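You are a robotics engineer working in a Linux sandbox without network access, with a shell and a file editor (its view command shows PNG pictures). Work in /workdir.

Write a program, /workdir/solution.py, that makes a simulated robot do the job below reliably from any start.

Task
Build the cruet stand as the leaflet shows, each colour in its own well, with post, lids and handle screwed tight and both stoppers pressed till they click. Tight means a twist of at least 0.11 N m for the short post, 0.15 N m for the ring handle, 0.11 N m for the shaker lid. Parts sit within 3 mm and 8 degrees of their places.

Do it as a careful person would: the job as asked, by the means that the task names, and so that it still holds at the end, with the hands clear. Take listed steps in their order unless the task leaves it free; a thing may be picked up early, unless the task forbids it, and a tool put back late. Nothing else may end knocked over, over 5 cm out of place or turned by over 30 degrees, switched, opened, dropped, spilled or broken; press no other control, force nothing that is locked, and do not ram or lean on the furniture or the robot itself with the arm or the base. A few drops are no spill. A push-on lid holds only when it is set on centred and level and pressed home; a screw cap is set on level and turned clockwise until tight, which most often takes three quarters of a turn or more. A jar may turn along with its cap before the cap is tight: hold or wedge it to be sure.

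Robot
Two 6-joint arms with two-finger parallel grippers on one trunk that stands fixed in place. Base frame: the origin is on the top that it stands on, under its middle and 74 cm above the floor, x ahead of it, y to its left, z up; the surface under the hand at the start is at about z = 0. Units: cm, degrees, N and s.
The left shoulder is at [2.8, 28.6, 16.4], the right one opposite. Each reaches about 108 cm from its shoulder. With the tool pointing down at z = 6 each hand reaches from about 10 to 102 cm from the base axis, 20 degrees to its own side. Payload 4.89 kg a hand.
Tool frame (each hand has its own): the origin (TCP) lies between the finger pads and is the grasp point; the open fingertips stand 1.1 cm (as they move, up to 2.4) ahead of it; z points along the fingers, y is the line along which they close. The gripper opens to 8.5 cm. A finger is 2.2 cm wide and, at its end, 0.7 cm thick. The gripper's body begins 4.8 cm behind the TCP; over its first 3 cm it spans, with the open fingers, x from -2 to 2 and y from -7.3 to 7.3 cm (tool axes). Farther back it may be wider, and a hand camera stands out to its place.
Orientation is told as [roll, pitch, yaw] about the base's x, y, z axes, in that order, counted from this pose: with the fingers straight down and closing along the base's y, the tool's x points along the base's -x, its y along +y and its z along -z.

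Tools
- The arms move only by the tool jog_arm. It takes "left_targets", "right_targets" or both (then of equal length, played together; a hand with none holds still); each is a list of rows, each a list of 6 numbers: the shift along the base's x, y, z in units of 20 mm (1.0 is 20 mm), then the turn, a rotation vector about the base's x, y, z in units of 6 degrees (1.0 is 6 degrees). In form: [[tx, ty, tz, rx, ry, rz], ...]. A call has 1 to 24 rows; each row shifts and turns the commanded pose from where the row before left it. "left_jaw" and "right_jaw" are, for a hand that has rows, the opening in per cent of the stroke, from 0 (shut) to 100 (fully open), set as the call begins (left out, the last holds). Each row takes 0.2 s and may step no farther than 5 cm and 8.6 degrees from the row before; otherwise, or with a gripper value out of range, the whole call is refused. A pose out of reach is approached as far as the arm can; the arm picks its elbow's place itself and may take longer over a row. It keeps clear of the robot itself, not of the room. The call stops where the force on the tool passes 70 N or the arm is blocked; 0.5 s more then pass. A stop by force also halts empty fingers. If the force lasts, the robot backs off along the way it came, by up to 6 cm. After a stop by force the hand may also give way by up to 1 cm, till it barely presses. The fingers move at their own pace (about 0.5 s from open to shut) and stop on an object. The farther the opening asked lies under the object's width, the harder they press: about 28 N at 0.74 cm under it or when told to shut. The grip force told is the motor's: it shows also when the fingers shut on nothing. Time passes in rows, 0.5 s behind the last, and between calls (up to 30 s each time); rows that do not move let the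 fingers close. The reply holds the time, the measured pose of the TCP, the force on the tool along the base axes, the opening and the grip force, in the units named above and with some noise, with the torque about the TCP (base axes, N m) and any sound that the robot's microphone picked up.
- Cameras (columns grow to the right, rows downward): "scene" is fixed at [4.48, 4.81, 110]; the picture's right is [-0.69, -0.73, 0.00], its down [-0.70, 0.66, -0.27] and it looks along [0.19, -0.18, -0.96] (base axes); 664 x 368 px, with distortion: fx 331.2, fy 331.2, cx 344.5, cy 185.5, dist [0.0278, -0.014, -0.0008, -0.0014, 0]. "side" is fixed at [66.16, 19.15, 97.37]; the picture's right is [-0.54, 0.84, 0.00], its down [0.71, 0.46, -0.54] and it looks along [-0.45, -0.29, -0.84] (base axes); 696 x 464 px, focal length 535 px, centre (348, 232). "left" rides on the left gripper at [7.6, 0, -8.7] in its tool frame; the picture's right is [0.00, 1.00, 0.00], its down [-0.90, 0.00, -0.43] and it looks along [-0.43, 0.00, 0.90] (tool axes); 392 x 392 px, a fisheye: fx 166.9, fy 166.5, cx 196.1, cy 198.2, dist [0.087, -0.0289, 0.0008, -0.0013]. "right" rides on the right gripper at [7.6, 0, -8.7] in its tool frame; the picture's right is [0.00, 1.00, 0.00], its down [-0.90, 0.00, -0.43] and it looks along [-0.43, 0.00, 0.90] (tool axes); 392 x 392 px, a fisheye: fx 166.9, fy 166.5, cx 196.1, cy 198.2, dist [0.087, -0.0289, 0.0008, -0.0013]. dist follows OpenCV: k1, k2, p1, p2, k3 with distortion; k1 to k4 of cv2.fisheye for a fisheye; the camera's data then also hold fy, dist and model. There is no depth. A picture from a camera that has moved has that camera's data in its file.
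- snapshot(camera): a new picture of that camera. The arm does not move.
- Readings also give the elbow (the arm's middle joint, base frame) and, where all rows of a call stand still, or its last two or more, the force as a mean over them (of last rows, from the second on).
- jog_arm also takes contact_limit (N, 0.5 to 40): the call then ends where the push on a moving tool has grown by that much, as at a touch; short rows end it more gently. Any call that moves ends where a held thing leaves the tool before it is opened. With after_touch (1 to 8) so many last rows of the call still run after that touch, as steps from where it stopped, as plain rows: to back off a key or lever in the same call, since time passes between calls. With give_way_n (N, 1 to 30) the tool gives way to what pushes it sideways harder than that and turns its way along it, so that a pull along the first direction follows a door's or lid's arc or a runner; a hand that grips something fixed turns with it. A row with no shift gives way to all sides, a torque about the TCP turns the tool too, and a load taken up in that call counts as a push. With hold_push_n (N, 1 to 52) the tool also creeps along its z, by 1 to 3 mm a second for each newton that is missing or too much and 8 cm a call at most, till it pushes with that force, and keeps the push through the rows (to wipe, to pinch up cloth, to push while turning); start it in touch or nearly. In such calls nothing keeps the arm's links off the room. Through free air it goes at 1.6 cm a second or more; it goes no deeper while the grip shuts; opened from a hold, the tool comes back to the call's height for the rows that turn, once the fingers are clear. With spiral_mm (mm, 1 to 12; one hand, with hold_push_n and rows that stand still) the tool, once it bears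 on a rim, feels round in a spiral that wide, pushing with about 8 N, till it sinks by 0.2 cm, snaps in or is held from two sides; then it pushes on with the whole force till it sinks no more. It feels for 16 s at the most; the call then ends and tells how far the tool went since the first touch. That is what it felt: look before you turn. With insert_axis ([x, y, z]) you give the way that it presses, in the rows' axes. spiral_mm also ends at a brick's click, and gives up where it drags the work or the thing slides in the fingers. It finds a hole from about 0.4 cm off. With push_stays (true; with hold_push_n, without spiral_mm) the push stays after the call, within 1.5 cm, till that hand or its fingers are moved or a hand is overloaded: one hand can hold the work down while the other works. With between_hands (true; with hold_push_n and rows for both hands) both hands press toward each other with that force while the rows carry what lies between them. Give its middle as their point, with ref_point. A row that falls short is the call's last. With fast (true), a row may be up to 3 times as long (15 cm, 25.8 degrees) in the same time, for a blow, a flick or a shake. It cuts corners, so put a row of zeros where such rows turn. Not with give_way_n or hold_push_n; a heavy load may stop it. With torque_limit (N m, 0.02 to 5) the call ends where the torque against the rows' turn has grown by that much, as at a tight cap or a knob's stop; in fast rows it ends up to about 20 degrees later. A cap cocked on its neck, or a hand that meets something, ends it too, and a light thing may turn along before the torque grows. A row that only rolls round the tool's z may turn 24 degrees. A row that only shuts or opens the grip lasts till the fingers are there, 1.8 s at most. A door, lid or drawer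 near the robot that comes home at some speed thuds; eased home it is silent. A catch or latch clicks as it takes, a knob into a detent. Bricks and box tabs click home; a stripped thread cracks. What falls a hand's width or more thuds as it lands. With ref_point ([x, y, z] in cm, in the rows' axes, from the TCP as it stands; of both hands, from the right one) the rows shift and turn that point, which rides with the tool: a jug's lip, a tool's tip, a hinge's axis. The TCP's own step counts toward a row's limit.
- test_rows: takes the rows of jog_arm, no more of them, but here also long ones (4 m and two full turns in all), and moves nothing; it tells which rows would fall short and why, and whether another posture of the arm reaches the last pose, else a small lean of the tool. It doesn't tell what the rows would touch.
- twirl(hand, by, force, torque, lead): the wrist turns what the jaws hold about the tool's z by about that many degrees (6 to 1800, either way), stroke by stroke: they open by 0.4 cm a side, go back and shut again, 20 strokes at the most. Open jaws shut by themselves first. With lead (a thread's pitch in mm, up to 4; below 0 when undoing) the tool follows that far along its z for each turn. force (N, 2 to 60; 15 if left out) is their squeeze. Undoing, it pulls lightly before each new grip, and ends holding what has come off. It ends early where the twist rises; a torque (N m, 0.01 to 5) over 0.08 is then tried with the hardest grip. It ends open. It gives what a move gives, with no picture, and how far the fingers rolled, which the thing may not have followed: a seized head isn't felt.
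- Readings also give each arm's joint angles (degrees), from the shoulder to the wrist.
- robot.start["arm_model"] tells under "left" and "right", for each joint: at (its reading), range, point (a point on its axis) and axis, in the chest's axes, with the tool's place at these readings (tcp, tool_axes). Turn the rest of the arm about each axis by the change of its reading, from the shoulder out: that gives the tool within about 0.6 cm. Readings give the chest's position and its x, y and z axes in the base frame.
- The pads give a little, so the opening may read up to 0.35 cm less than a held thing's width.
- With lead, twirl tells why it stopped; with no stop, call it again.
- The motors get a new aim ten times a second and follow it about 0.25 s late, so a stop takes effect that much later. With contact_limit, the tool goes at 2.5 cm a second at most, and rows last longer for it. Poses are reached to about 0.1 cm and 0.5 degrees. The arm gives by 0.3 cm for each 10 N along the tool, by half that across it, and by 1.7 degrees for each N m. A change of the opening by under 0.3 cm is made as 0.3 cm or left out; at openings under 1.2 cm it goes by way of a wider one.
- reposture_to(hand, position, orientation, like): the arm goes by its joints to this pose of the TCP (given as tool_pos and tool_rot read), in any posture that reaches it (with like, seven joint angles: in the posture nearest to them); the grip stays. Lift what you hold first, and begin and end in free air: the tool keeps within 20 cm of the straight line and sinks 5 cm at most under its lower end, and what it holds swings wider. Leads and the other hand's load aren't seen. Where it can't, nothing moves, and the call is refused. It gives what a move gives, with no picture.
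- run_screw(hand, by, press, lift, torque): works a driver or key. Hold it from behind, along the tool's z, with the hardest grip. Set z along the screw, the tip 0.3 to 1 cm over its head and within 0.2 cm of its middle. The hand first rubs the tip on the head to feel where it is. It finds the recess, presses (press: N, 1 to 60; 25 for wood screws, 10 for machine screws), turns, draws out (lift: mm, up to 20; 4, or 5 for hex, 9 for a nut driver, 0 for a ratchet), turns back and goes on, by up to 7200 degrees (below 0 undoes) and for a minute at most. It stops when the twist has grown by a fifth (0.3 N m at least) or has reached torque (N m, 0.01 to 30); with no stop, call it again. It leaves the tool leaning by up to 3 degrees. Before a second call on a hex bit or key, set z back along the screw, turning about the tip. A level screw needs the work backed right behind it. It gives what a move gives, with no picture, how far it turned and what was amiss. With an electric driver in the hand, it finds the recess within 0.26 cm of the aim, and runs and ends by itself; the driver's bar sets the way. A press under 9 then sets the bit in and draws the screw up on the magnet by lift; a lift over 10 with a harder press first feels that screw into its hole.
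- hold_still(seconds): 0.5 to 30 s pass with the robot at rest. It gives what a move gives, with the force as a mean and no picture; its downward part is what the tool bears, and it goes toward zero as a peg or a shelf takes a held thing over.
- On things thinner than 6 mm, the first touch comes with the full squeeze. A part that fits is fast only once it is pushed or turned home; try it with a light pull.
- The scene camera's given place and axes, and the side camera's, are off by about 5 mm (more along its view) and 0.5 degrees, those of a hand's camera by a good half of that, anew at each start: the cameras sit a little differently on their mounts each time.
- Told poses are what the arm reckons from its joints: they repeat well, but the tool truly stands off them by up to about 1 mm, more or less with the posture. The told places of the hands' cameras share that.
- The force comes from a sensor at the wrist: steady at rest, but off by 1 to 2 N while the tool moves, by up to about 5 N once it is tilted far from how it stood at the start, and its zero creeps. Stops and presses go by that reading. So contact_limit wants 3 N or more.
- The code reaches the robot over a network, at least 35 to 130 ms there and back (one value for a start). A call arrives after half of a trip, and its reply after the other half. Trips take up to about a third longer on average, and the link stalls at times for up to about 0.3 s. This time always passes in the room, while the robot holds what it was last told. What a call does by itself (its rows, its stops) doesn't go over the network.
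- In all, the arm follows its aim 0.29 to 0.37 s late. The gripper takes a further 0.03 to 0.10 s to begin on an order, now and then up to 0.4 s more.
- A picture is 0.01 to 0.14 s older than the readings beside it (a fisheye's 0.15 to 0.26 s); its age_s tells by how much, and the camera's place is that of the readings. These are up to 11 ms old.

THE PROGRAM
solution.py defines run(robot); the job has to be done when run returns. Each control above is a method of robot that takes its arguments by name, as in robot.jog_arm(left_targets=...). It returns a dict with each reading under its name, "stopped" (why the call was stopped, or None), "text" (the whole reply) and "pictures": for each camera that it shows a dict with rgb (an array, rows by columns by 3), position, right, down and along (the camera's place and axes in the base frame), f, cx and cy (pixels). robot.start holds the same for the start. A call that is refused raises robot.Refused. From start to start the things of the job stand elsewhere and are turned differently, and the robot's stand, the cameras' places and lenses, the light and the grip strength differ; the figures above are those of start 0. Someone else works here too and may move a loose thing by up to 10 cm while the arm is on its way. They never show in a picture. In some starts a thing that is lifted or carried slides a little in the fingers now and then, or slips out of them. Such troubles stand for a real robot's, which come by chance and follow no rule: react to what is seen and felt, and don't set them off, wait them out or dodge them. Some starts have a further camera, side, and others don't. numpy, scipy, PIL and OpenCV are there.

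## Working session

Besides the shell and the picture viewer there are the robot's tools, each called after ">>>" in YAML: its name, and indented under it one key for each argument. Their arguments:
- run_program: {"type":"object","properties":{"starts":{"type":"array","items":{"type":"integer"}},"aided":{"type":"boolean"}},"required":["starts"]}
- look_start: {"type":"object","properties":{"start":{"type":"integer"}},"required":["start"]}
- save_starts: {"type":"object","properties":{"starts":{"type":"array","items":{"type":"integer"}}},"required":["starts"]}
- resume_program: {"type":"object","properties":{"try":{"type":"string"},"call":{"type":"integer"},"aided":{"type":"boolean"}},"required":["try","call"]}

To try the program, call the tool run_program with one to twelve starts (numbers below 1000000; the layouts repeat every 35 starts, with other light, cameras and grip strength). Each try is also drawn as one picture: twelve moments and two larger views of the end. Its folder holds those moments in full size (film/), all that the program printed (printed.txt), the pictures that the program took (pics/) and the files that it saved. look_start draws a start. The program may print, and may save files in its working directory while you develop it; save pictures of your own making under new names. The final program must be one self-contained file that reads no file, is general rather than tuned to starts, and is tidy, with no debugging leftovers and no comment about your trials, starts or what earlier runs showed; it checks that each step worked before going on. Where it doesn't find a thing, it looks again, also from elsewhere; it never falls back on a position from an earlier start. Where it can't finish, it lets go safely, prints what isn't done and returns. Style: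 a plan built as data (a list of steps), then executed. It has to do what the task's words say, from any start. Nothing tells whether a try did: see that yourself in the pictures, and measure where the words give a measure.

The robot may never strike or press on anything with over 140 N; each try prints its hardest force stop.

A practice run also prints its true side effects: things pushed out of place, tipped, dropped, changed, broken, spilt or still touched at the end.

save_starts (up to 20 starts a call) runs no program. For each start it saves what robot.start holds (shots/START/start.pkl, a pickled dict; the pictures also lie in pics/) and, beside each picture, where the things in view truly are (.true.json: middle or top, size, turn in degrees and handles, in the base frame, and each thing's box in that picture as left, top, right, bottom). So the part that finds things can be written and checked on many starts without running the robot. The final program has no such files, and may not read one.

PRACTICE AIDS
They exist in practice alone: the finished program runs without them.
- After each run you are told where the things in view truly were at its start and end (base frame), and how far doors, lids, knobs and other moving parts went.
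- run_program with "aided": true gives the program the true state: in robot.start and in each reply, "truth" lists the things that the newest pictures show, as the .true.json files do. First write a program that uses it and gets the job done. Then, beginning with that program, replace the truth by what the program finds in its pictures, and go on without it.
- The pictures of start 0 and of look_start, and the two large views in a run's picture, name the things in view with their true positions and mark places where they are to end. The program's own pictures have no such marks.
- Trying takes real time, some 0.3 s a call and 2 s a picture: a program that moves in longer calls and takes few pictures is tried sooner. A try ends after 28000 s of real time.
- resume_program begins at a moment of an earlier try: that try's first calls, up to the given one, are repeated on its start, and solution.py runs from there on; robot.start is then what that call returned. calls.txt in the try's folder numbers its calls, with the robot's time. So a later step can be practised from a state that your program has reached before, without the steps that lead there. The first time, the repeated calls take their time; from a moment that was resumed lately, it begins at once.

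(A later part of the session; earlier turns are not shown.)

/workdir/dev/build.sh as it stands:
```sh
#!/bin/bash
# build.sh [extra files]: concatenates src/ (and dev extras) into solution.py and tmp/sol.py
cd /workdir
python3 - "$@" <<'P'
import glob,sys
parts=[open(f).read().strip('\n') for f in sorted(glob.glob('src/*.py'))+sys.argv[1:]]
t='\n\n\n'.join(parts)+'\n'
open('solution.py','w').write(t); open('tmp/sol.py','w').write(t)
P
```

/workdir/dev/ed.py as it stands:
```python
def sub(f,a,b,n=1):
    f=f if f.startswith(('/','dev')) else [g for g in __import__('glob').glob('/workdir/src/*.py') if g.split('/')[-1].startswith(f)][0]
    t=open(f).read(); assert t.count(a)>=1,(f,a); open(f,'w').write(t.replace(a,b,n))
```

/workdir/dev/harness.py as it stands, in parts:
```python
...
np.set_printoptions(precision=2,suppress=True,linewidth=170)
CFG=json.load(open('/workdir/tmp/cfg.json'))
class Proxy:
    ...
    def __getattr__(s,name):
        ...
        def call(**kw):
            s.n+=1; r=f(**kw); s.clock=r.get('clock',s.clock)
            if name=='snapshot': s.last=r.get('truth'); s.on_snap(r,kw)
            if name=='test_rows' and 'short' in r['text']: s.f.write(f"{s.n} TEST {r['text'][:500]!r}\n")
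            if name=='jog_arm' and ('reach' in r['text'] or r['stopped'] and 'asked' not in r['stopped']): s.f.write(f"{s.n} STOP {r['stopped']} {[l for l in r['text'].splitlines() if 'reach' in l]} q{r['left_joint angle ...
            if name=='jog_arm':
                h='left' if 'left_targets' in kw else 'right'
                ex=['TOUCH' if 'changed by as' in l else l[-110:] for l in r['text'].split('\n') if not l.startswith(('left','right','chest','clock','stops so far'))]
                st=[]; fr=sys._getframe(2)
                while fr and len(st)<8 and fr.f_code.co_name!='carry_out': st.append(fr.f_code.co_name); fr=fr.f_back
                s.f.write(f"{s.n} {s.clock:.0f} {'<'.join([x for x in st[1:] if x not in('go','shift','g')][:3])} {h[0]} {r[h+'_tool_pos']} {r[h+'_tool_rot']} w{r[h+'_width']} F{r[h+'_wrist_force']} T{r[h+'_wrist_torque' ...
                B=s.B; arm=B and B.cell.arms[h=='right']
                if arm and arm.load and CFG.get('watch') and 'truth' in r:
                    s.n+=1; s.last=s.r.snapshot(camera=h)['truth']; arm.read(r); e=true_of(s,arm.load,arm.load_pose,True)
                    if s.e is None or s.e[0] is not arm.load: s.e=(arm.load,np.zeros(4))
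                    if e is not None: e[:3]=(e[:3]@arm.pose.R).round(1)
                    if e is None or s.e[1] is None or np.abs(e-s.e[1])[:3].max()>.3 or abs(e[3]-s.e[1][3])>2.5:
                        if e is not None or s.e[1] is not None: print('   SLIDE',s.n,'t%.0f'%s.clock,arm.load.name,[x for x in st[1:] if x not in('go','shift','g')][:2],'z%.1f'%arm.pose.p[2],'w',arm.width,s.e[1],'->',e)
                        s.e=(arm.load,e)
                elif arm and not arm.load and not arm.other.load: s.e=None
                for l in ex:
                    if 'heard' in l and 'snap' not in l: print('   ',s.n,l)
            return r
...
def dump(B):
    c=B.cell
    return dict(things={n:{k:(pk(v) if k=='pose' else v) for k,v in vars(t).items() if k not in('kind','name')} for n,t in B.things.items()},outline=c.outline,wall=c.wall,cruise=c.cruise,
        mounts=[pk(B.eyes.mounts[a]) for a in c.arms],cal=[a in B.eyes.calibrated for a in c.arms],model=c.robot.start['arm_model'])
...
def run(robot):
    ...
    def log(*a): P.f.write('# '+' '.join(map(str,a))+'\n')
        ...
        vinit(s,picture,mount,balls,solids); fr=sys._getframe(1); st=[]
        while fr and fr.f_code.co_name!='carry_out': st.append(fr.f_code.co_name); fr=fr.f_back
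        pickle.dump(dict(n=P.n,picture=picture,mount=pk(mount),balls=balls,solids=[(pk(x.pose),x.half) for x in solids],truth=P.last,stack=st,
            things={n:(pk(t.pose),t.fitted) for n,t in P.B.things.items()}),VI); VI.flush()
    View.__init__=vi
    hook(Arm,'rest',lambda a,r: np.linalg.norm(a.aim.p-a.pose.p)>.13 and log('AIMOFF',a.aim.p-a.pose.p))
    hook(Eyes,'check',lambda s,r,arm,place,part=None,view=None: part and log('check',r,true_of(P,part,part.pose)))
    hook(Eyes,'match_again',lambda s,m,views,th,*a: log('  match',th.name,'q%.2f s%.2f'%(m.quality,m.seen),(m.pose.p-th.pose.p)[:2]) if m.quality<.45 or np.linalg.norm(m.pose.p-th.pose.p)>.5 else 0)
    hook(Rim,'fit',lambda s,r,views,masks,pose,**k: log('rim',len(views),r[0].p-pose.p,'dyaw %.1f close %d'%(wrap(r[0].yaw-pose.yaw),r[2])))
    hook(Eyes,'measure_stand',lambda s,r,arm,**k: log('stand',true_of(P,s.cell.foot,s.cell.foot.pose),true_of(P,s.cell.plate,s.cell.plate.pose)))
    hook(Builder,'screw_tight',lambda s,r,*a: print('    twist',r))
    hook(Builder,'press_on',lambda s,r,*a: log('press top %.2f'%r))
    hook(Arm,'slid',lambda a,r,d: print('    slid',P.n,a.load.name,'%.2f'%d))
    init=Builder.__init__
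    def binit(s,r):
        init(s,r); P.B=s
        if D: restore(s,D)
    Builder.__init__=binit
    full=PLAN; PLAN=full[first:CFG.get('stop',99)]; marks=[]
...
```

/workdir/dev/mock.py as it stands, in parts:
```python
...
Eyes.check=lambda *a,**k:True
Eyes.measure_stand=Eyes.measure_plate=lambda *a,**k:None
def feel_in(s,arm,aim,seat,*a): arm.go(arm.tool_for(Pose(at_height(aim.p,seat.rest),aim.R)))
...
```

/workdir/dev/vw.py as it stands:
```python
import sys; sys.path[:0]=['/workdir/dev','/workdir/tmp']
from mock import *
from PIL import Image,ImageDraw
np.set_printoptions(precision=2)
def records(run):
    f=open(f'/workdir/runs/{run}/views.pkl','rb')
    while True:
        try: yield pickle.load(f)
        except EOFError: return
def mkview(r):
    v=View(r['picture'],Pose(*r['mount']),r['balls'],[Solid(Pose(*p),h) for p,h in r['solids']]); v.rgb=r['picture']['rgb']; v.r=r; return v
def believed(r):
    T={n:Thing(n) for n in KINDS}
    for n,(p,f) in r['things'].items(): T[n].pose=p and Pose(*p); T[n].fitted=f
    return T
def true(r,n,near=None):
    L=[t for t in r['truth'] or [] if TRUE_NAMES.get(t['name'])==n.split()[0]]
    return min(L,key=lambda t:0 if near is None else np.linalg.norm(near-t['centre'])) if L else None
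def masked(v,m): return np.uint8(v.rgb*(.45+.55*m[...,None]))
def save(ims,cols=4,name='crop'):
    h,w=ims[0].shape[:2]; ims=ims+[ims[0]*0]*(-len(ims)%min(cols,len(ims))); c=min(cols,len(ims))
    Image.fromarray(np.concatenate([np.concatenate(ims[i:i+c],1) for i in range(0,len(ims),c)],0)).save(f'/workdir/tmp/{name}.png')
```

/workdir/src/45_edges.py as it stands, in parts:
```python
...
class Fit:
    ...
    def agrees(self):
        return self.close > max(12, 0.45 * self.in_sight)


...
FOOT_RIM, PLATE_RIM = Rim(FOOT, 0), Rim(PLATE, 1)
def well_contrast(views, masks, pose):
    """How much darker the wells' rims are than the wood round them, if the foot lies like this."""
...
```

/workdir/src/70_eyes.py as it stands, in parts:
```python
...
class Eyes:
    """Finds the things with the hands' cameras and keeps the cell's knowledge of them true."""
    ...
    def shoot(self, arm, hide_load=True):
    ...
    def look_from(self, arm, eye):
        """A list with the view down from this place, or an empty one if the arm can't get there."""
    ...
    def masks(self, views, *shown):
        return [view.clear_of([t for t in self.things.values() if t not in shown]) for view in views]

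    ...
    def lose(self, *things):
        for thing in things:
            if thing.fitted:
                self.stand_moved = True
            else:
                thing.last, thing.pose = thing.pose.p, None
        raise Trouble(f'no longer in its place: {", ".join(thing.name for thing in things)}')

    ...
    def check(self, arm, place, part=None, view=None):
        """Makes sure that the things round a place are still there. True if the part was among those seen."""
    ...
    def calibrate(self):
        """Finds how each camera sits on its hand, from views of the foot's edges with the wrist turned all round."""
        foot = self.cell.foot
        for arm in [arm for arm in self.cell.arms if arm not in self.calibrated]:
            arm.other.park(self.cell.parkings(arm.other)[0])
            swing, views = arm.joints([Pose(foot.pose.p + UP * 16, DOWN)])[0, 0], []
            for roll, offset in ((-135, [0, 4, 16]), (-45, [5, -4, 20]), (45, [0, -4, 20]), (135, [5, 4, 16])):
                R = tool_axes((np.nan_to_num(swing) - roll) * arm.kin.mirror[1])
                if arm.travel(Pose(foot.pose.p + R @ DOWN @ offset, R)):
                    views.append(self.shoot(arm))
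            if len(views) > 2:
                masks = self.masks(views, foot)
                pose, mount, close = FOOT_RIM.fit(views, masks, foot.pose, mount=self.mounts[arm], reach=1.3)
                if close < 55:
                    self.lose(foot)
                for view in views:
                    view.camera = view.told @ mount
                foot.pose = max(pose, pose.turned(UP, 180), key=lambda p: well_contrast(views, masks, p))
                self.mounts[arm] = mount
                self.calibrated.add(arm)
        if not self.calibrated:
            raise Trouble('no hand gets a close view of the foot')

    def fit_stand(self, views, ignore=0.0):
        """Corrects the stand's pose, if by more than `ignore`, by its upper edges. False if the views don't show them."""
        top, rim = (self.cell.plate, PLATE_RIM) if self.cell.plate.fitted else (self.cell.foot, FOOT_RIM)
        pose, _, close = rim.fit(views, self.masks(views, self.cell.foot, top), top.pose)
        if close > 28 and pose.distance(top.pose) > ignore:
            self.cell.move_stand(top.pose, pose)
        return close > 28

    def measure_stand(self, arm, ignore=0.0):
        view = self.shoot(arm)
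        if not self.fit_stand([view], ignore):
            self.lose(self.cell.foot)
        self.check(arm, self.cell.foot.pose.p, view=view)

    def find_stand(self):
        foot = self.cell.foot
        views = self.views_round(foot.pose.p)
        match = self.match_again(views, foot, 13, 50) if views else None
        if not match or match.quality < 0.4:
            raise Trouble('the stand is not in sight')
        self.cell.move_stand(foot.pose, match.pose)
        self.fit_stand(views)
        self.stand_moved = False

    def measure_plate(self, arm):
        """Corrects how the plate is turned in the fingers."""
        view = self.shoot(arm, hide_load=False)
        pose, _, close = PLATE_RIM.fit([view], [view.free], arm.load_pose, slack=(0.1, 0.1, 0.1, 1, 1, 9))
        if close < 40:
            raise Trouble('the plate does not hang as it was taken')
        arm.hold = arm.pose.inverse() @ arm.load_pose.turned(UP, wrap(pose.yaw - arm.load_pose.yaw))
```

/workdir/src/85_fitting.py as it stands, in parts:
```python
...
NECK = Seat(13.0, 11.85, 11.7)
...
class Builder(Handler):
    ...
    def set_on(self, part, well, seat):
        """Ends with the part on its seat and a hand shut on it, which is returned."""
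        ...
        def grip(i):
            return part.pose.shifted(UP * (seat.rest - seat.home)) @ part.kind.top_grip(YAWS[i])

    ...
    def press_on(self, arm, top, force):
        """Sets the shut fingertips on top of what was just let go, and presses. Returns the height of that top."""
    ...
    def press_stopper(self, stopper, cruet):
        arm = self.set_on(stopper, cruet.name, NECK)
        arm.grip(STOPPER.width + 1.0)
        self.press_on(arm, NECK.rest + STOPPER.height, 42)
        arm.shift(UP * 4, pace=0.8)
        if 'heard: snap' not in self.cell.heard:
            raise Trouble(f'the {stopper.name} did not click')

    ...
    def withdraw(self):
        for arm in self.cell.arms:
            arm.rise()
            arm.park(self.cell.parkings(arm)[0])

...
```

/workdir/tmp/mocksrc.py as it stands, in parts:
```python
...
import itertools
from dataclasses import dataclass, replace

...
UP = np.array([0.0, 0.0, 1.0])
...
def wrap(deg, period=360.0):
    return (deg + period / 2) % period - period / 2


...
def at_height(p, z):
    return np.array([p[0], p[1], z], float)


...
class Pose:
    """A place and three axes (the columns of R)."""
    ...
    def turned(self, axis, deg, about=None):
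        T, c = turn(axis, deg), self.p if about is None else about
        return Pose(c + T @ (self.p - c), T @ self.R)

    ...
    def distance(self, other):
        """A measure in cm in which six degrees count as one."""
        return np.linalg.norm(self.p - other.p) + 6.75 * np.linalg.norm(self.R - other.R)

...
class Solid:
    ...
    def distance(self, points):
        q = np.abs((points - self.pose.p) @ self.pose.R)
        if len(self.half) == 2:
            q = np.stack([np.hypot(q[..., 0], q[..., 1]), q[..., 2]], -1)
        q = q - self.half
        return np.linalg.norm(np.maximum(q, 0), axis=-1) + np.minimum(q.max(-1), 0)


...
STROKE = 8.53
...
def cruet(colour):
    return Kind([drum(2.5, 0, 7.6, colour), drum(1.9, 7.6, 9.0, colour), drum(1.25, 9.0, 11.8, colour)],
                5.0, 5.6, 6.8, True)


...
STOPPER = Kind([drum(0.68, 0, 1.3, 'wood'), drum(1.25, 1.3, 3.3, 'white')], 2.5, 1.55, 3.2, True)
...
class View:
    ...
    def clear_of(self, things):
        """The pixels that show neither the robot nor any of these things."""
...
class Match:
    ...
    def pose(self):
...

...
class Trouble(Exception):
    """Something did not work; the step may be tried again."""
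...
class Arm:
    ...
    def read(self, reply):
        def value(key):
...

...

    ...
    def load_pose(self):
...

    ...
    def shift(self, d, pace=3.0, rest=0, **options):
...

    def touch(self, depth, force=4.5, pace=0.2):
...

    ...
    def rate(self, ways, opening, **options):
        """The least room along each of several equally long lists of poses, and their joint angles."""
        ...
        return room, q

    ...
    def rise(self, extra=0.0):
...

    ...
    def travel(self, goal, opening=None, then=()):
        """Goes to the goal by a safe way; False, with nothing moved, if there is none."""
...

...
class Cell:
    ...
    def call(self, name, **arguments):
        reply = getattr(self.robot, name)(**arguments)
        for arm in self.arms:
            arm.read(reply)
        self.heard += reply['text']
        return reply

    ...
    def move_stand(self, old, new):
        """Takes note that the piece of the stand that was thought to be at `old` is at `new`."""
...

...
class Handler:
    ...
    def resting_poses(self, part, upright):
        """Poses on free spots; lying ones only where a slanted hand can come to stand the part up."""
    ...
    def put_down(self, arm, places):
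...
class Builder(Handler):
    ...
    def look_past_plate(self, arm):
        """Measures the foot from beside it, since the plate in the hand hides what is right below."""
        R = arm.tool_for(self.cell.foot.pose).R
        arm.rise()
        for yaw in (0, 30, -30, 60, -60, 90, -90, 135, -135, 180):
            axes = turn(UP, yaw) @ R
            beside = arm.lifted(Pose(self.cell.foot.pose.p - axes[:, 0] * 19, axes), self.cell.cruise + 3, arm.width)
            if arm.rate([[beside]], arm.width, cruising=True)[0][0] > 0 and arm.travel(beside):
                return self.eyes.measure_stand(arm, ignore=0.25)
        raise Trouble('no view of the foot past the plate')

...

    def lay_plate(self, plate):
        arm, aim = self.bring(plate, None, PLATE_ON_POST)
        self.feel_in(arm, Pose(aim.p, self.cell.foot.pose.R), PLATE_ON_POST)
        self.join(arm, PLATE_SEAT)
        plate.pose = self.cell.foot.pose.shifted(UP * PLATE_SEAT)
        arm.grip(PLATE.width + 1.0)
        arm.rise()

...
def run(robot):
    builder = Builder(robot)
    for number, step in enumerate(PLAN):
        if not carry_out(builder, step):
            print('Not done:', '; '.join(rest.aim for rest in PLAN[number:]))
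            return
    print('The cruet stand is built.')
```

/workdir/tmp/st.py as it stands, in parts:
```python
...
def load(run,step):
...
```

```bash
cd /workdir && python3 - <<'E'
import sys,json; sys.path.insert(0,'dev')
from ed import sub
sub('45','max(12, 0.45 * self.in_sight)','max(12, 0.55 * self.in_sight)')
sub('70','''                pose, mount, close = FOOT_RIM.fit(views, masks, foot.pose, mount=self.mounts[arm], reach=1.3)
                if close < 55:
                    self.lose(foot)
                for view in views:
                    view.camera = view.told @ mount
                foot.pose = max(pose, pose.turned(UP, 180), key=lambda p: well_contrast(views, masks, p))
                self.mounts[arm] = mount
''','''                fit = FOOT_RIM.fit(views, masks, foot.pose, (3, 3, 0, 0, 0, 9), self.mounts[arm], 1.3)
                if fit.close < 0.75 * fit.in_sight or fit.close < 40:
                    self.lose(foot)
                for view in views:
                    view.camera = view.told @ fit.mount
                foot.pose = max(fit.pose, fit.pose.turned(UP, 180), key=lambda p: well_contrast(views, masks, p))
                self.mounts[arm] = fit.mount
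''')
s=open('src/70_eyes.py').read()
a=s.index('    def fit_stand('); b=s.index('    def find_stand(')
s=s[:a]+'''    def fit_stand(self, views, ignore=0.0):
        """Corrects the stand's pose, if by more than `ignore`, by its upper edges. False if the views leave it open."""
        top, rim = (self.cell.plate, PLATE_RIM) if self.cell.plate.fitted else (self.cell.foot, FOOT_RIM)
        fit = rim.fit(views, self.masks(views, self.cell.foot, top), top.pose)
        if not fit.agrees and fit.in_sight > 20:
            self.lose(self.cell.foot)
        firm = fit.agrees and fit.play < 0.075
        if firm and fit.pose.distance(top.pose) > ignore:
            self.cell.move_stand(top.pose, fit.pose)
        return firm

    def measure_stand(self, arm, ignore=0.0):
        view = self.shoot(arm)
        firm = self.fit_stand([view], ignore)
        self.check(arm, self.cell.foot.pose.p, view=view)
        return firm

'''+s[b:]
open('src/70_eyes.py','w').write(s)
sub('70','''        pose, _, close = PLATE_RIM.fit([view], [view.free], arm.load_pose, slack=(0.1, 0.1, 0.1, 1, 1, 9))
        if close < 40:''','''        fit = PLATE_RIM.fit([view], [view.free], arm.load_pose, slack=(0.1, 0.1, 0.1, 1, 1, 9))
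        if fit.close < 40:''')
sub('70','wrap(pose.yaw - arm.load_pose.yaw)','wrap(fit.pose.yaw - arm.load_pose.yaw)')
sub('85','''            if arm.rate([[beside]], arm.width, cruising=True)[0][0] > 0 and arm.travel(beside):
                return self.eyes.measure_stand(arm, ignore=0.25)
        raise Trouble('no view of the foot past the plate')''','''            if arm.rate([[beside]], arm.width, cruising=True)[0][0] > 0 and arm.travel(beside) and self.eyes.measure_stand(arm, 0.5):
                return''')
sub('85','''"""Measures the foot from beside it, since the plate in the hand hides what is right below."""''','''"""Checks the foot from beside it, since the plate in the hand hides what is right below."""''')
sub('85','''    def lay_plate(self, plate):
''','''    def lay_plate(self, plate):
        self.eyes.look_at_stand()
''')
sub('70','''    def find_stand(self):''','''    def look_at_stand(self):
        """Measures the stand from straight above, with the nearer hand."""
        place = self.cell.foot.pose.p
        for arm in sorted(self.cell.arms, key=lambda a: np.linalg.norm(place - a.pose.p)):
            if self.fit_stand(self.look_from(arm, at_height(place, self.cell.cruise + 13))):
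                return

    def find_stand(self):''')
sub('70','''        top, rim = (self.cell.plate, PLATE_RIM)''','''        if not views:
            return False
        top, rim = (self.cell.plate, PLATE_RIM)''')
s=open('dev/harness.py').read()
s=s.replace("""log('rim',len(views),r[0].p-pose.p,'dyaw %.1f close %d'%(wrap(r[0].yaw-pose.yaw),r[2]))""","""log('rim',len(views),r.pose.p-pose.p,'dyaw %.1f close %d/%d play %.2f'%(wrap(r.pose.yaw-pose.yaw),r.close,r.in_sight,r.play))""").replace("lambda s,r,views,masks,pose,**k","lambda s,r,views,masks,pose,*a,**k").replace("lambda s,r,arm,**k: log('stand'","lambda s,r,arm,*a,**k: log('stand'")
open('dev/harness.py','w').write(s)
s=open('dev/mock.py').read()
s=s.replace("Eyes.measure_stand=Eyes.measure_plate=lambda *a,**k:None","Eyes.measure_stand=Eyes.measure_plate=Eyes.fit_stand=lambda *a,**k:True")
open('dev/mock.py','w').write(s)
E
cat > tmp/v4.py <<'E'
import sys; sys.path[:0]=['dev']
from vw import *
def job(run):
    Rs=[r for r in records(run) if 'calibrate' in r['stack']]; out=[]
    for i in range(0,len(Rs),4):
        V=[mkview(r) for r in Rs[i:i+4]]; T=believed(Rs[i]); M=[v.clear_of([t for t in T.values() if t.name!='foot']) for v in V]
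        F=FOOT_RIM.fit(V,M,T['foot'].pose,(3,3,0,0,0,9),Pose([0,0,0]),1.3); out.append((int(F.in_sight),int(F.close)))
    return out
import multiprocessing as mp
with mp.Pool(2) as p: print(p.map(job,[f'045_start{k}' for k in(1,6,13,16,22,29)]))
E
python3 tmp/v4.py; grep -B12 -A3 -m1 'recover' runs/045_start13/trace.txt | grep -vE 'snap |rest<' | cut -c1-110 | sed -E 's/ F\[.*//' | tail -8
```

```text
[[(95, 95), (94, 93)], [(95, 95), (96, 95)], [(92, 89), (84, 83)], [(96, 95), (95, 95)], [(96, 96), (96, 95)], [(96, 95), (96, 96)]]
# check True post err[0.15 0.   0.  ] tilt0 dyaw-87
131 247 descend<reach<take l [36.2, 42.05, 8.95] [-0.3, 0.6, 29.8] w3.08
#   match foot q0.65 s0.92 [ 2.69 -2.35]
#   match foot q0.59 s0.90 [ 2.02 -2.02]
134 250 grip<recover l [36.19, 42.04, 8.95] [-0.5, 0.1, 29.8] w3.88
135 252 rise<recover l [36.16, 42.02, 18.81] [-0.5, 0.1, 29.8] w3.88
136 253 rise<recover r [35.02, -45.95, 50.14] [-0.1, 0.0, -35.0] w8.52
138 255 follow<travel<look_from l [33.41, 41.28, 25.9] [0.2, 24.5, 30.3] w3.88
```

```bash
cd /workdir && python3 - <<'E'
import sys,json; sys.path.insert(0,'dev')
from ed import sub
sub('60','''        reply = getattr(self.robot, name)(**arguments)
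''','''        try:
            reply = getattr(self.robot, name)(**arguments)
        except self.robot.Refused as refusal:
            raise Trouble(f'refused: {refusal}') from refusal
''')
sub('85','''        arm = self.set_on(stopper, cruet.name, NECK)
        arm.grip(STOPPER.width + 1.0)
        self.press_on(arm, NECK.rest + STOPPER.height, 42)
        arm.shift(UP * 4, pace=0.8)
        if 'heard: snap' not in self.cell.heard:
''','''        arm = self.set_on(stopper, cruet.name, NECK)
        arm.grip(STOPPER.width + 1.0)
        top = self.press_on(arm, NECK.rest + STOPPER.height, 42)
        arm.shift(UP * 4, pace=0.8)
        if 'heard: snap' not in self.cell.heard and abs(top - STOPPER.height - NECK.home) > 0.07:
''')
s=open('src/85_fitting.py').read()
s+='''
    def let_go(self):
        """Sets down whatever is held, wherever there is room, and takes the hands away."""
        for arm in self.cell.arms:
            with suppress(Trouble):
                if arm.load:
                    self.put_down(arm, self.resting_poses(arm.load, arm.load.kind.stands))
            with suppress(Trouble):
                if arm.load:
                    arm.touch(arm.pose.p[2], pace=0.5)
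            arm.load = None
            with suppress(Trouble):
                arm.grip(min(arm.width + 1.0, STROKE))
                arm.rise(8)
        with suppress(Trouble):
            self.withdraw()
'''
open('src/85_fitting.py','w').write(s)
sub('00','''from dataclasses''','''from contextlib import suppress
from dataclasses''')
sub('90','''            print('Not done:',''','''            builder.let_go()
            print('Not done:',''')
json.dump({"watch":0},open('tmp/cfg.json','w'))
s=open('dev/harness.py').read()
s=s.replace("lambda s,r,*a: print('    twist',r)","lambda s,r,*a: log('twist',r)")
s=s.replace("""            if name=='test_rows' and""","""            if 'left the tool' in str(r.get('stopped')): print('   LEFT',s.n,sys._getframe(3).f_code.co_name,sys._getframe(4).f_code.co_name,sys._getframe(5).f_code.co_name,[r[h+'_tool_pos'] for h in('left','right') if h+'_targets' in kw])
            if name=='test_rows' and""")
open('dev/harness.py','w').write(s)
E
dev/build.sh dev/harness.py
```

```text
(no output)
```

>>> run_program:
  starts: [16,29,2,3,4,5,7,8]
  aided: true

```text
start 16: the program ran to its end; ended at 1833 s after 1803 calls; force stops 0; side effects: none; picture: runs/046_start16/film.png
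truly, at the start (base frame, cm): cruet stand foot middle [32.5, 5.5, 1.6], turned -83.0 degrees; guard plate middle [30.9, -33.9, 0.9], turned -104.0 degrees; oil cruet middle [12.3, -12.0, 5.9], turned -127.0 degrees; vinegar cruet middle [53.0, 43.8, 5.9], turned -82.0 degrees; salt shaker middle [21.0, -10.8, 3.5], turned -95.0 degrees; pepper shaker middle [43.7, 7.6, 3.5], turned 112.0 degrees; toothpick cup middle [22.0, -3.9, 3.1], turned 83.0 degrees; short post middle [28.6, 24.8, 0.9], turned 90.0 degrees; ring handle middle [46.2, 23.7, 0.6], turned -55.0 degrees; shaker lid middle [43.6, -5.4, 0.9], turned 78.0 degrees; shaker lid middle [20.3, 34.1, 0.9], turned -146.0 degrees; cruet stopper middle [18.1, 41.3, 1.3], turned -73.0 degrees; cruet stopper middle [19.2, 7.4, 1.3], turned 123.0 degrees; parts block middle [43.0, 33.5, 1.2], turned -90.0 degrees; leaflet middle [65.4, 13.6, 13.3], turned -91.0 degrees
truly, at the end (base frame, cm): cruet stand foot middle [32.4, 5.9, 1.6], turned -84.0 degrees; guard plate middle [32.4, 5.9, 5.5], turned -84.0 degrees; oil cruet middle [34.1, 11.5, 7.1], turned -121.0 degrees; vinegar cruet middle [35.1, 1.0, 7.1], turned 163.0 degrees; salt shaker middle [28.5, 8.8, 4.7], turned 107.0 degrees; pepper shaker middle [29.1, 2.4, 4.7], turned 67.0 degrees; toothpick cup middle [36.5, 6.3, 4.3], turned 118.0 degrees; short post middle [32.4, 5.9, 4.7], turned 92.0 degrees; ring handle middle [46.2, 23.7, 0.6], turned -55.0 degrees; shaker lid middle [28.5, 8.8, 8.1], turned -90.0 degrees; shaker lid middle [29.1, 2.4, 8.1], turned -76.0 degrees; cruet stopper middle [18.1, 41.3, 1.3], turned -73.0 degrees; cruet stopper middle [19.2, 7.4, 1.3], turned 123.0 degrees
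screw the post onto the foot: no longer in its place: post
press a stopper into the vinegar cruet: the right arm stopped: out of reach
press a stopper into the vinegar cruet: there is no room for the hand
press a stopper into the vinegar cruet: there is no room for the hand
press a stopper into the vinegar cruet: there is no room for the hand
press a stopper into the vinegar cruet: there is no room for the hand
press a stopper into the vinegar cruet: there is no room for the hand
Not done: press a stopper into the vinegar cruet; press a stopper into the oil cruet; screw the ring handle onto the post; take the hands away
calls 0:0 1:100 2:100 3:248 4:284 5:314 6:347 7:379 8:501 9:627 10:659 11:693 end 1803 robot 1832 s real 1224 s

start 29: the program ran to its end; ended at 1446 s after 924 calls; force stops 0; side effects: none; picture: runs/046_start29/film.png
truly, at the start (base frame, cm): cruet stand foot middle [35.0, 9.5, 1.6], turned -90.0 degrees; guard plate middle [10.1, -25.8, 0.9], turned 77.0 degrees; oil cruet middle [39.3, -8.3, 5.9], turned 2.0 degrees; vinegar cruet middle [28.6, 46.6, 5.9], turned 93.0 degrees; salt shaker middle [24.2, -15.4, 3.5], turned 24.0 degrees; pepper shaker middle [45.7, 8.4, 3.5], turned -36.0 degrees; toothpick cup middle [54.4, 1.2, 3.1], turned -146.0 degrees; short post middle [33.1, 25.8, 0.9], turned 172.0 degrees; ring handle middle [8.3, 23.3, 0.6], turned 150.0 degrees; shaker lid middle [46.5, 1.6, 0.9], turned 75.0 degrees; shaker lid middle [41.2, 34.5, 0.9], turned 70.0 degrees; cruet stopper middle [42.0, 22.9, 1.3], turned 103.0 degrees; cruet stopper middle [18.7, 19.0, 1.3], turned 2.0 degrees; leaflet middle [70.1, 7.4, 13.3], turned -93.0 degrees; parts block middle [48.0, 33.5, 1.2], turned -90.0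 degrees
truly, at the end (base frame, cm): cruet stand foot middle [35.1, 9.4, 1.6], turned -90.0 degrees; guard plate middle [35.0, 9.4, 5.5], turned -91.0 degrees; oil cruet middle [37.3, 14.7, 7.1], turned -16.0 degrees; vinegar cruet middle [37.1, 4.1, 7.1], turned 64.0 degrees; salt shaker middle [31.6, 12.7, 4.7], turned 0.0 degrees; pepper shaker middle [31.5, 6.3, 4.7], turned -167.0 degrees; toothpick cup middle [39.2, 9.3, 4.3], turned 168.0 degrees; short post middle [35.1, 9.4, 4.7], turned -149.0 degrees; ring handle middle [35.1, 9.4, 13.7], turned 35.0 degrees; shaker lid middle [31.6, 12.7, 8.1], turned 172.0 degrees; shaker lid middle [31.5, 6.3, 8.1], turned 135.0 degrees; cruet stopper middle [37.3, 14.7, 13.4], turned 6.0 degrees; cruet stopper middle [37.1, 4.1, 13.4], turned -1.0 degrees
lay the guard plate on the post: the plate does not hang as it was taken
The cruet stand is built.
calls 0:0 1:100 2:127 3:256 4:351 5:384 6:416 7:447 8:524 9:599 10:632 11:662 12:726 13:811 14:920 end 924 robot 1446 s real 996 s

start 2: the program ran to its end; ended at 1647 s after 987 calls; force stops 0; side effects: none; picture: runs/046_start2/film.png
truly, at the start (base frame, cm): cruet stand foot middle [22.8, -5.0, 1.6], turned 121.0 degrees; guard plate middle [47.9, -14.5, 0.9], turned -98.0 degrees; oil cruet middle [22.4, -30.4, 5.9], turned 117.0 degrees; vinegar cruet middle [37.3, 22.7, 5.9], turned 136.0 degrees; salt shaker middle [36.0, -27.8, 3.5], turned -171.0 degrees; pepper shaker middle [28.8, 21.3, 3.5], turned 154.0 degrees; toothpick cup middle [26.2, -37.1, 3.1], turned 20.0 degrees; short post middle [36.0, -16.7, 0.9], turned 7.0 degrees; ring handle middle [51.4, 6.1, 0.6], turned 173.0 degrees; shaker lid middle [44.9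, -35.6, 0.9], turned -69.0 degrees; shaker lid middle [11.3, 27.0, 0.9], turned -179.0 degrees; cruet stopper middle [44.7, 3.4, 1.3], turned -105.0 degrees; cruet stopper middle [51.7, 10.8, 1.3], turned -3.0 degrees; leaflet middle [70.8, -0.7, 13.3], turned -92.0 degrees; parts block middle [48.0, 23.5, 1.2], turned -90.0 degrees
truly, at the end (base frame, cm): cruet stand foot middle [22.9, -4.6, 1.6], turned 120.0 degrees; guard plate middle [22.9, -4.5, 5.5], turned 120.0 degrees; oil cruet middle [23.7, -10.3, 7.1], turned 58.0 degrees; vinegar cruet middle [18.2, -1.1, 7.1], turned -178.0 degrees; salt shaker middle [27.5, -5.5, 4.7], turned 154.0 degrees; pepper shaker middle [24.3, 0.0, 4.7], turned -38.0 degrees; toothpick cup middle [19.3, -6.6, 4.3], turned 171.0 degrees; short post middle [22.9, -4.6, 4.7], turned -102.0 degrees; ring handle middle [22.9, -4.6, 13.7], turned 112.0 degrees; shaker lid middle [24.3, 0.0, 8.1], turned 97.0 degrees; shaker lid middle [27.5, -5.5, 8.1], turned -49.0 degrees; cruet stopper middle [18.2, -1.1, 13.4], turned -33.0 degrees; cruet stopper middle [23.7, -10.3, 13.4], turned -10.0 degrees
screw the post onto the foot: no longer in its place: post
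The cruet stand is built.
calls 0:0 1:100 2:126 3:291 4:349 5:401 6:469 7:503 8:582 9:672 10:702 11:734 12:795 13:883 14:983 end 987 robot 1646 s real 1135 s

start 3: the program ran to its end; ended at 912 s after 751 calls; force stops 0; side effects: none; picture: runs/046_start3/film.png
truly, at the start (base frame, cm): cruet stand foot middle [45.6, 1.7, 1.6], turned -36.0 degrees; guard plate middle [42.7, -20.0, 0.9], turned -30.0 degrees; oil cruet middle [35.0, -38.1, 5.9], turned -54.0 degrees; vinegar cruet middle [20.5, 17.1, 5.9], turned -158.0 degrees; salt shaker middle [17.5, -7.3, 3.5], turned 135.0 degrees; pepper shaker middle [21.1, -0.4, 3.5], turned 10.0 degrees; toothpick cup middle [17.9, -31.0, 3.1], turned 174.0 degrees; short post middle [54.0, 17.9, 0.9], turned 92.0 degrees; ring handle middle [44.1, 40.1, 0.6], turned 122.0 degrees; shaker lid middle [47.2, -43.5, 0.9], turned -172.0 degrees; shaker lid middle [24.1, 8.3, 0.9], turned -68.0 degrees; cruet stopper middle [30.9, 30.4, 1.3], turned -116.0 degrees; cruet stopper middle [35.5, 42.2, 1.3], turned -11.0 degrees; parts block middle [48.0, 23.5, 1.2], turned -90.0 degrees; leaflet middle [68.8, 7.1, 13.3], turned -90.0 degrees
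truly, at the end (base frame, cm): cruet stand foot middle [45.6, 1.8, 1.6], turned -36.0 degrees; guard plate middle [42.7, -20.0, 0.9], turned -30.0 degrees; oil cruet middle [35.0, -38.1, 5.9], turned -54.0 degrees; vinegar cruet middle [20.5, 17.1, 5.9], turned -158.0 degrees; salt shaker middle [17.5, -7.3, 3.5], turned 135.0 degrees; pepper shaker middle [21.1, -0.4, 3.5], turned 10.0 degrees; toothpick cup middle [17.9, -31.0, 3.1], turned 174.0 degrees; short post middle [39.8, 1.8, 2.2], turned -149.0 degrees; ring handle middle [44.1, 40.1, 0.6], turned 122.0 degrees; shaker lid middle [47.2, -43.5, 0.9], turned -172.0 degrees; shaker lid middle [24.1, 8.3, 0.9], turned -68.0 degrees; cruet stopper middle [30.9, 30.4, 1.3], turned -116.0 degrees; cruet stopper middle [35.5, 42.2, 1.3], turned -11.0 degrees
   LEFT 119 follow travel carry [[43.12, 0.67, 15.84]]
    119 heard: thud
screw the post onto the foot: the post has slipped out of the fingers
screw the post onto the foot: a part is nowhere in sight
screw the post onto the foot: a part is nowhere in sight
screw the post onto the foot: a part is nowhere in sight
screw the post onto the foot: a part is nowhere in sight
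screw the post onto the foot: a part is nowhere in sight
Not done: screw the post onto the foot; lay the guard plate on the post; stand the cup in its well; stand the pepper shaker in its well; stand the salt shaker in its well; screw a lid onto the pepper shaker; screw a lid onto the salt shaker; stand the vinegar cruet in its well; stand the oil cruet in its well; press a stopper into the vinegar cruet; press a stopper into the oil cruet; screw the ring handle onto the post; take the hands away
calls 0:0 1:100 2:100 end 751 robot 912 s real 565 s

start 4: the program ran to its end; ended at 2211 s after 1500 calls; force stops 0; side effects: none; picture: runs/046_start4/film.png
truly, at the start (base frame, cm): cruet stand foot middle [35.0, -5.5, 1.6], turned -90.0 degrees; guard plate middle [48.0, -34.0, 0.9], turned -114.0 degrees; oil cruet middle [17.3, -47.1, 5.9], turned 102.0 degrees; vinegar cruet middle [23.1, 32.5, 5.9], turned 20.0 degrees; salt shaker middle [41.5, -18.7, 3.5], turned -111.0 degrees; pepper shaker middle [46.8, 33.9, 3.5], turned 100.0 degrees; toothpick cup middle [27.0, -52.0, 3.1], turned 9.0 degrees; short post middle [28.8, 5.7, 0.9], turned -170.0 degrees; ring handle middle [49.8, -7.1, 0.6], turned -40.0 degrees; shaker lid middle [31.5, -21.1, 0.9], turned -77.0 degrees; shaker lid middle [36.1, 14.2, 0.9], turned -58.0 degrees; cruet stopper middle [18.1, 13.4, 1.3], turned -51.0 degrees; cruet stopper middle [45.0, 2.3, 1.3], turned 148.0 degrees; leaflet middle [69.0, -4.9, 13.3], turned -89.0 degrees; parts block middle [48.0, 18.5, 1.2], turned -90.0 degrees
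truly, at the end (base frame, cm): cruet stand foot middle [35.0, -5.5, 1.6], turned -91.0 degrees; guard plate middle [35.1, -5.5, 5.5], turned -91.0 degrees; oil cruet middle [37.4, -0.2, 7.1], turned -80.0 degrees; vinegar cruet middle [37.2, -10.8, 7.1], turned -97.0 degrees; salt shaker middle [31.5, -2.2, 4.7], turned -150.0 degrees; pepper shaker middle [31.4, -8.6, 4.7], turned -70.0 degrees; toothpick cup middle [39.1, -5.5, 4.3], turned -125.0 degrees; short post middle [35.0, -5.5, 4.7], turned -102.0 degrees; ring handle middle [34.9, 45.9, 7.3], turned 35.0 degrees; shaker lid middle [31.4, -8.6, 8.1], turned 53.0 degrees; shaker lid middle [31.5, -2.2, 8.1], turned 54.0 degrees; cruet stopper middle [37.4, -0.2, 13.4], turned 137.0 degrees; cruet stopper middle [37.2, -10.8, 13.4], turned -46.0 degrees
make room for the shoulders: the right arm stopped: out of reach
make room for the shoulders: the right arm stopped: out of reach
stand the oil cruet in its well: no longer in its place: foot
stand the oil cruet in its well: no longer in its place: foot
stand the oil cruet in its well: no longer in its place: foot
stand the oil cruet in its well: no longer in its place: foot
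stand the oil cruet in its well: no longer in its place: foot
screw the ring handle onto the post: no longer in its place: foot
screw the ring handle onto the post: no way to carry the handle
screw the ring handle onto the post: no way to carry the handle
screw the ring handle onto the post: no way to carry the handle
screw the ring handle onto the post: no way to carry the handle
screw the ring handle onto the post: no way to carry the handle
Not done: screw the ring handle onto the post; take the hands away
calls 0:0 1:100 2:324 3:477 4:518 5:556 6:589 7:620 8:696 9:773 10:814 11:1189 12:1250 13:1313 end 1500 robot 2211 s real 1459 s

start 5: the program ran to its end; ended at 1697 s after 1025 calls; force stops 0; side effects: none; picture: runs/046_start5/film.png
truly, at the start (base frame, cm): cruet stand foot middle [35.6, -1.6, 1.6], turned -46.0 degrees; guard plate middle [49.1, -26.0, 0.9], turned -84.0 degrees; oil cruet middle [32.5, -24.9, 5.9], turned -25.0 degrees; vinegar cruet middle [26.9, 34.5, 5.9], turned 5.0 degrees; salt shaker middle [45.2, -44.3, 3.5], turned -94.0 degrees; pepper shaker middle [14.6, 11.7, 3.5], turned 4.0 degrees; toothpick cup middle [9.2, -24.9, 3.1], turned 126.0 degrees; short post middle [22.1, -22.0, 0.9], turned 69.0 degrees; ring handle middle [63.9, 34.6, 0.6], turned -40.0 degrees; shaker lid middle [24.3, -32.6, 0.9], turned -69.0 degrees; shaker lid middle [36.5, 25.1, 0.9], turned 107.0 degrees; cruet stopper middle [54.8, 33.0, 1.3], turned 142.0 degrees; cruet stopper middle [53.9, 10.4, 1.3], turned -167.0 degrees; leaflet middle [69.5, -8.0, 13.3], turned -87.0 degrees; parts block middle [48.0, 23.5, 1.2], turned -90.0 degrees
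truly, at the end (base frame, cm): cruet stand foot middle [35.8, -1.6, 1.6], turned -46.0 degrees; guard plate middle [35.8, -1.7, 5.5], turned -46.0 degrees; oil cruet middle [33.7, 3.7, 7.1], turned 19.0 degrees; vinegar cruet middle [41.0, -3.9, 7.1], turned -56.0 degrees; salt shaker middle [31.0, -1.8, 4.7], turned -166.0 degrees; pepper shaker middle [35.5, -6.3, 4.7], turned -91.0 degrees; toothpick cup middle [38.7, 1.2, 4.3], turned 155.0 degrees; short post middle [35.8, -1.6, 4.7], turned -33.0 degrees; ring handle middle [35.8, -1.6, 13.7], turned 97.0 degrees; shaker lid middle [35.5, -6.3, 8.1], turned 141.0 degrees; shaker lid middle [31.0, -1.8, 8.1], turned -96.0 degrees; cruet stopper middle [41.0, -3.9, 13.4], turned -37.0 degrees; cruet stopper middle [33.7, 3.7, 13.4], turned -169.0 degrees
screw the post onto the foot: no longer in its place: post
    slid 353 plate 0.71
    slid 440 pepper 0.23
The cruet stand is built.
calls 0:0 1:100 2:128 3:322 4:358 5:418 6:448 7:490 8:614 9:718 10:751 11:781 12:843 13:926 14:1021 end 1025 robot 1696 s real 1141 s

start 7: the program ran to its end; ended at 1508 s after 917 calls; force stops 0; side effects: none; picture: runs/046_start7/film.png
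truly, at the start (base frame, cm): cruet stand foot middle [32.5, 2.0, 1.6], turned 95.0 degrees; guard plate middle [40.4, -19.9, 0.9], turned -7.0 degrees; oil cruet middle [35.5, -33.0, 5.9], turned -93.0 degrees; vinegar cruet middle [29.5, 41.2, 5.9], turned 25.0 degrees; salt shaker middle [46.4, -5.0, 3.5], turned 133.0 degrees; pepper shaker middle [55.0, 39.8, 3.5], turned -125.0 degrees; toothpick cup middle [14.2, -14.2, 3.1], turned 4.0 degrees; short post middle [35.8, 18.6, 0.9], turned -31.0 degrees; ring handle middle [27.6, 22.4, 0.6], turned 139.0 degrees; shaker lid middle [17.1, -21.0, 0.9], turned 48.0 degrees; shaker lid middle [17.7, 0.5, 0.9], turned -151.0 degrees; cruet stopper middle [14.0, 21.9, 1.3], turned 46.0 degrees; cruet stopper middle [32.7, 33.5, 1.3], turned -71.0 degrees; leaflet middle [65.2, 0.9, 13.3], turned -92.0 degrees; parts block middle [43.0, 28.5, 1.2], turned -90.0 degrees
truly, at the end (base frame, cm): cruet stand foot middle [32.6, 2.1, 1.6], turned 94.0 degrees; guard plate middle [32.7, 2.1, 5.5], turned 94.0 degrees; oil cruet middle [30.9, -3.4, 7.1], turned -59.0 degrees; vinegar cruet middle [30.0, 7.3, 7.1], turned 45.0 degrees; salt shaker middle [36.4, -0.8, 4.7], turned 68.0 degrees; pepper shaker middle [36.0, 5.6, 4.7], turned 66.0 degrees; toothpick cup middle [28.5, 1.8, 4.3], turned 54.0 degrees; short post middle [32.6, 2.1, 4.7], turned 125.0 degrees; ring handle middle [32.6, 2.1, 13.7], turned 26.0 degrees; shaker lid middle [36.4, -0.8, 8.1], turned -76.0 degrees; shaker lid middle [36.0, 5.6, 8.1], turned 101.0 degrees; cruet stopper middle [30.0, 7.3, 13.4], turned 103.0 degrees; cruet stopper middle [30.9, -3.4, 13.4], turned -116.0 degrees
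The cruet stand is built.
calls 0:0 1:100 2:128 3:258 4:307 5:338 6:371 7:402 8:479 9:560 10:596 11:626 12:690 13:808 14:913 end 917 robot 1507 s real 1044 s

start 8: the program ran to its end; ended at 1228 s after 840 calls; force stops 0; side effects: none; picture: runs/046_start8/film.png
truly, at the start (base frame, cm): cruet stand foot middle [37.0, -0.5, 1.6], turned -84.0 degrees; guard plate middle [58.7, -27.0, 0.9], turned 3.0 degrees; oil cruet middle [22.8, -21.4, 5.9], turned -99.0 degrees; vinegar cruet middle [13.6, 25.1, 5.9], turned -166.0 degrees; salt shaker middle [22.1, -5.8, 3.5], turned -112.0 degrees; pepper shaker middle [19.5, 16.3, 3.5], turned -54.0 degrees; toothpick cup middle [53.5, -1.8, 3.1], turned 17.0 degrees; short post middle [24.4, 29.1, 0.9], turned 33.0 degrees; ring handle middle [34.4, 16.7, 0.6], turned 116.0 degrees; shaker lid middle [18.3, -35.7, 0.9], turned -68.0 degrees; shaker lid middle [36.4, 26.4, 0.9], turned 54.0 degrees; cruet stopper middle [57.3, 32.8, 1.3], turned 53.0 degrees; cruet stopper middle [41.1, 33.4, 1.3], turned 100.0 degrees; parts block middle [48.0, 23.5, 1.2], turned -90.0 degrees; leaflet middle [68.7, 6.1, 13.3], turned -90.0 degrees
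truly, at the end (base frame, cm): cruet stand foot middle [37.5, -0.4, 1.6], turned -86.0 degrees; guard plate middle [37.5, -0.4, 5.5], turned -86.0 degrees; oil cruet middle [22.8, -21.4, 5.9], turned -99.0 degrees; vinegar cruet middle [21.4, 19.5, 2.5], turned -93.0 degrees; salt shaker middle [33.7, 2.5, 4.7], turned -11.0 degrees; pepper shaker middle [34.1, -3.8, 4.7], turned -135.0 degrees; toothpick cup middle [41.6, -0.1, 4.3], turned -22.0 degrees; short post middle [37.5, -0.4, 4.7], turned -175.0 degrees; ring handle middle [34.4, 16.6, 0.6], turned 117.0 degrees; shaker lid middle [34.1, -3.8, 8.1], turned 154.0 degrees; shaker lid middle [28.3, -4.1, 1.7], turned 70.0 degrees; cruet stopper middle [57.3, 32.8, 1.3], turned 53.0 degrees; cruet stopper middle [41.1, 33.4, 1.3], turned 100.0 degrees
    slid 200 post 0.14
   LEFT 538 follow travel carry [[36.57, 14.75, 18.45]]
    538 heard: thud
screw a lid onto the salt shaker: the lid 2 has slipped out of the fingers
screw a lid onto the salt shaker: no longer in its place: lid 2
screw a lid onto the salt shaker: the fingertips met nothing
screw a lid onto the salt shaker: the fingertips met nothing
screw a lid onto the salt shaker: the fingertips met nothing
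   LEFT 831 roll screw_lid carry_out [[33.99, 2.19, 10.67]]
screw a lid onto the salt shaker: refused: row 1 steps farther than a row can; nothing moved
Not done: screw a lid onto the salt shaker; stand the vinegar cruet in its well; stand the oil cruet in its well; press a stopper into the vinegar cruet; press a stopper into the oil cruet; screw the ring handle onto the post; take the hands away
calls 0:0 1:100 2:100 3:275 4:321 5:353 6:383 7:415 8:522 end 840 robot 1227 s real 820 s
```

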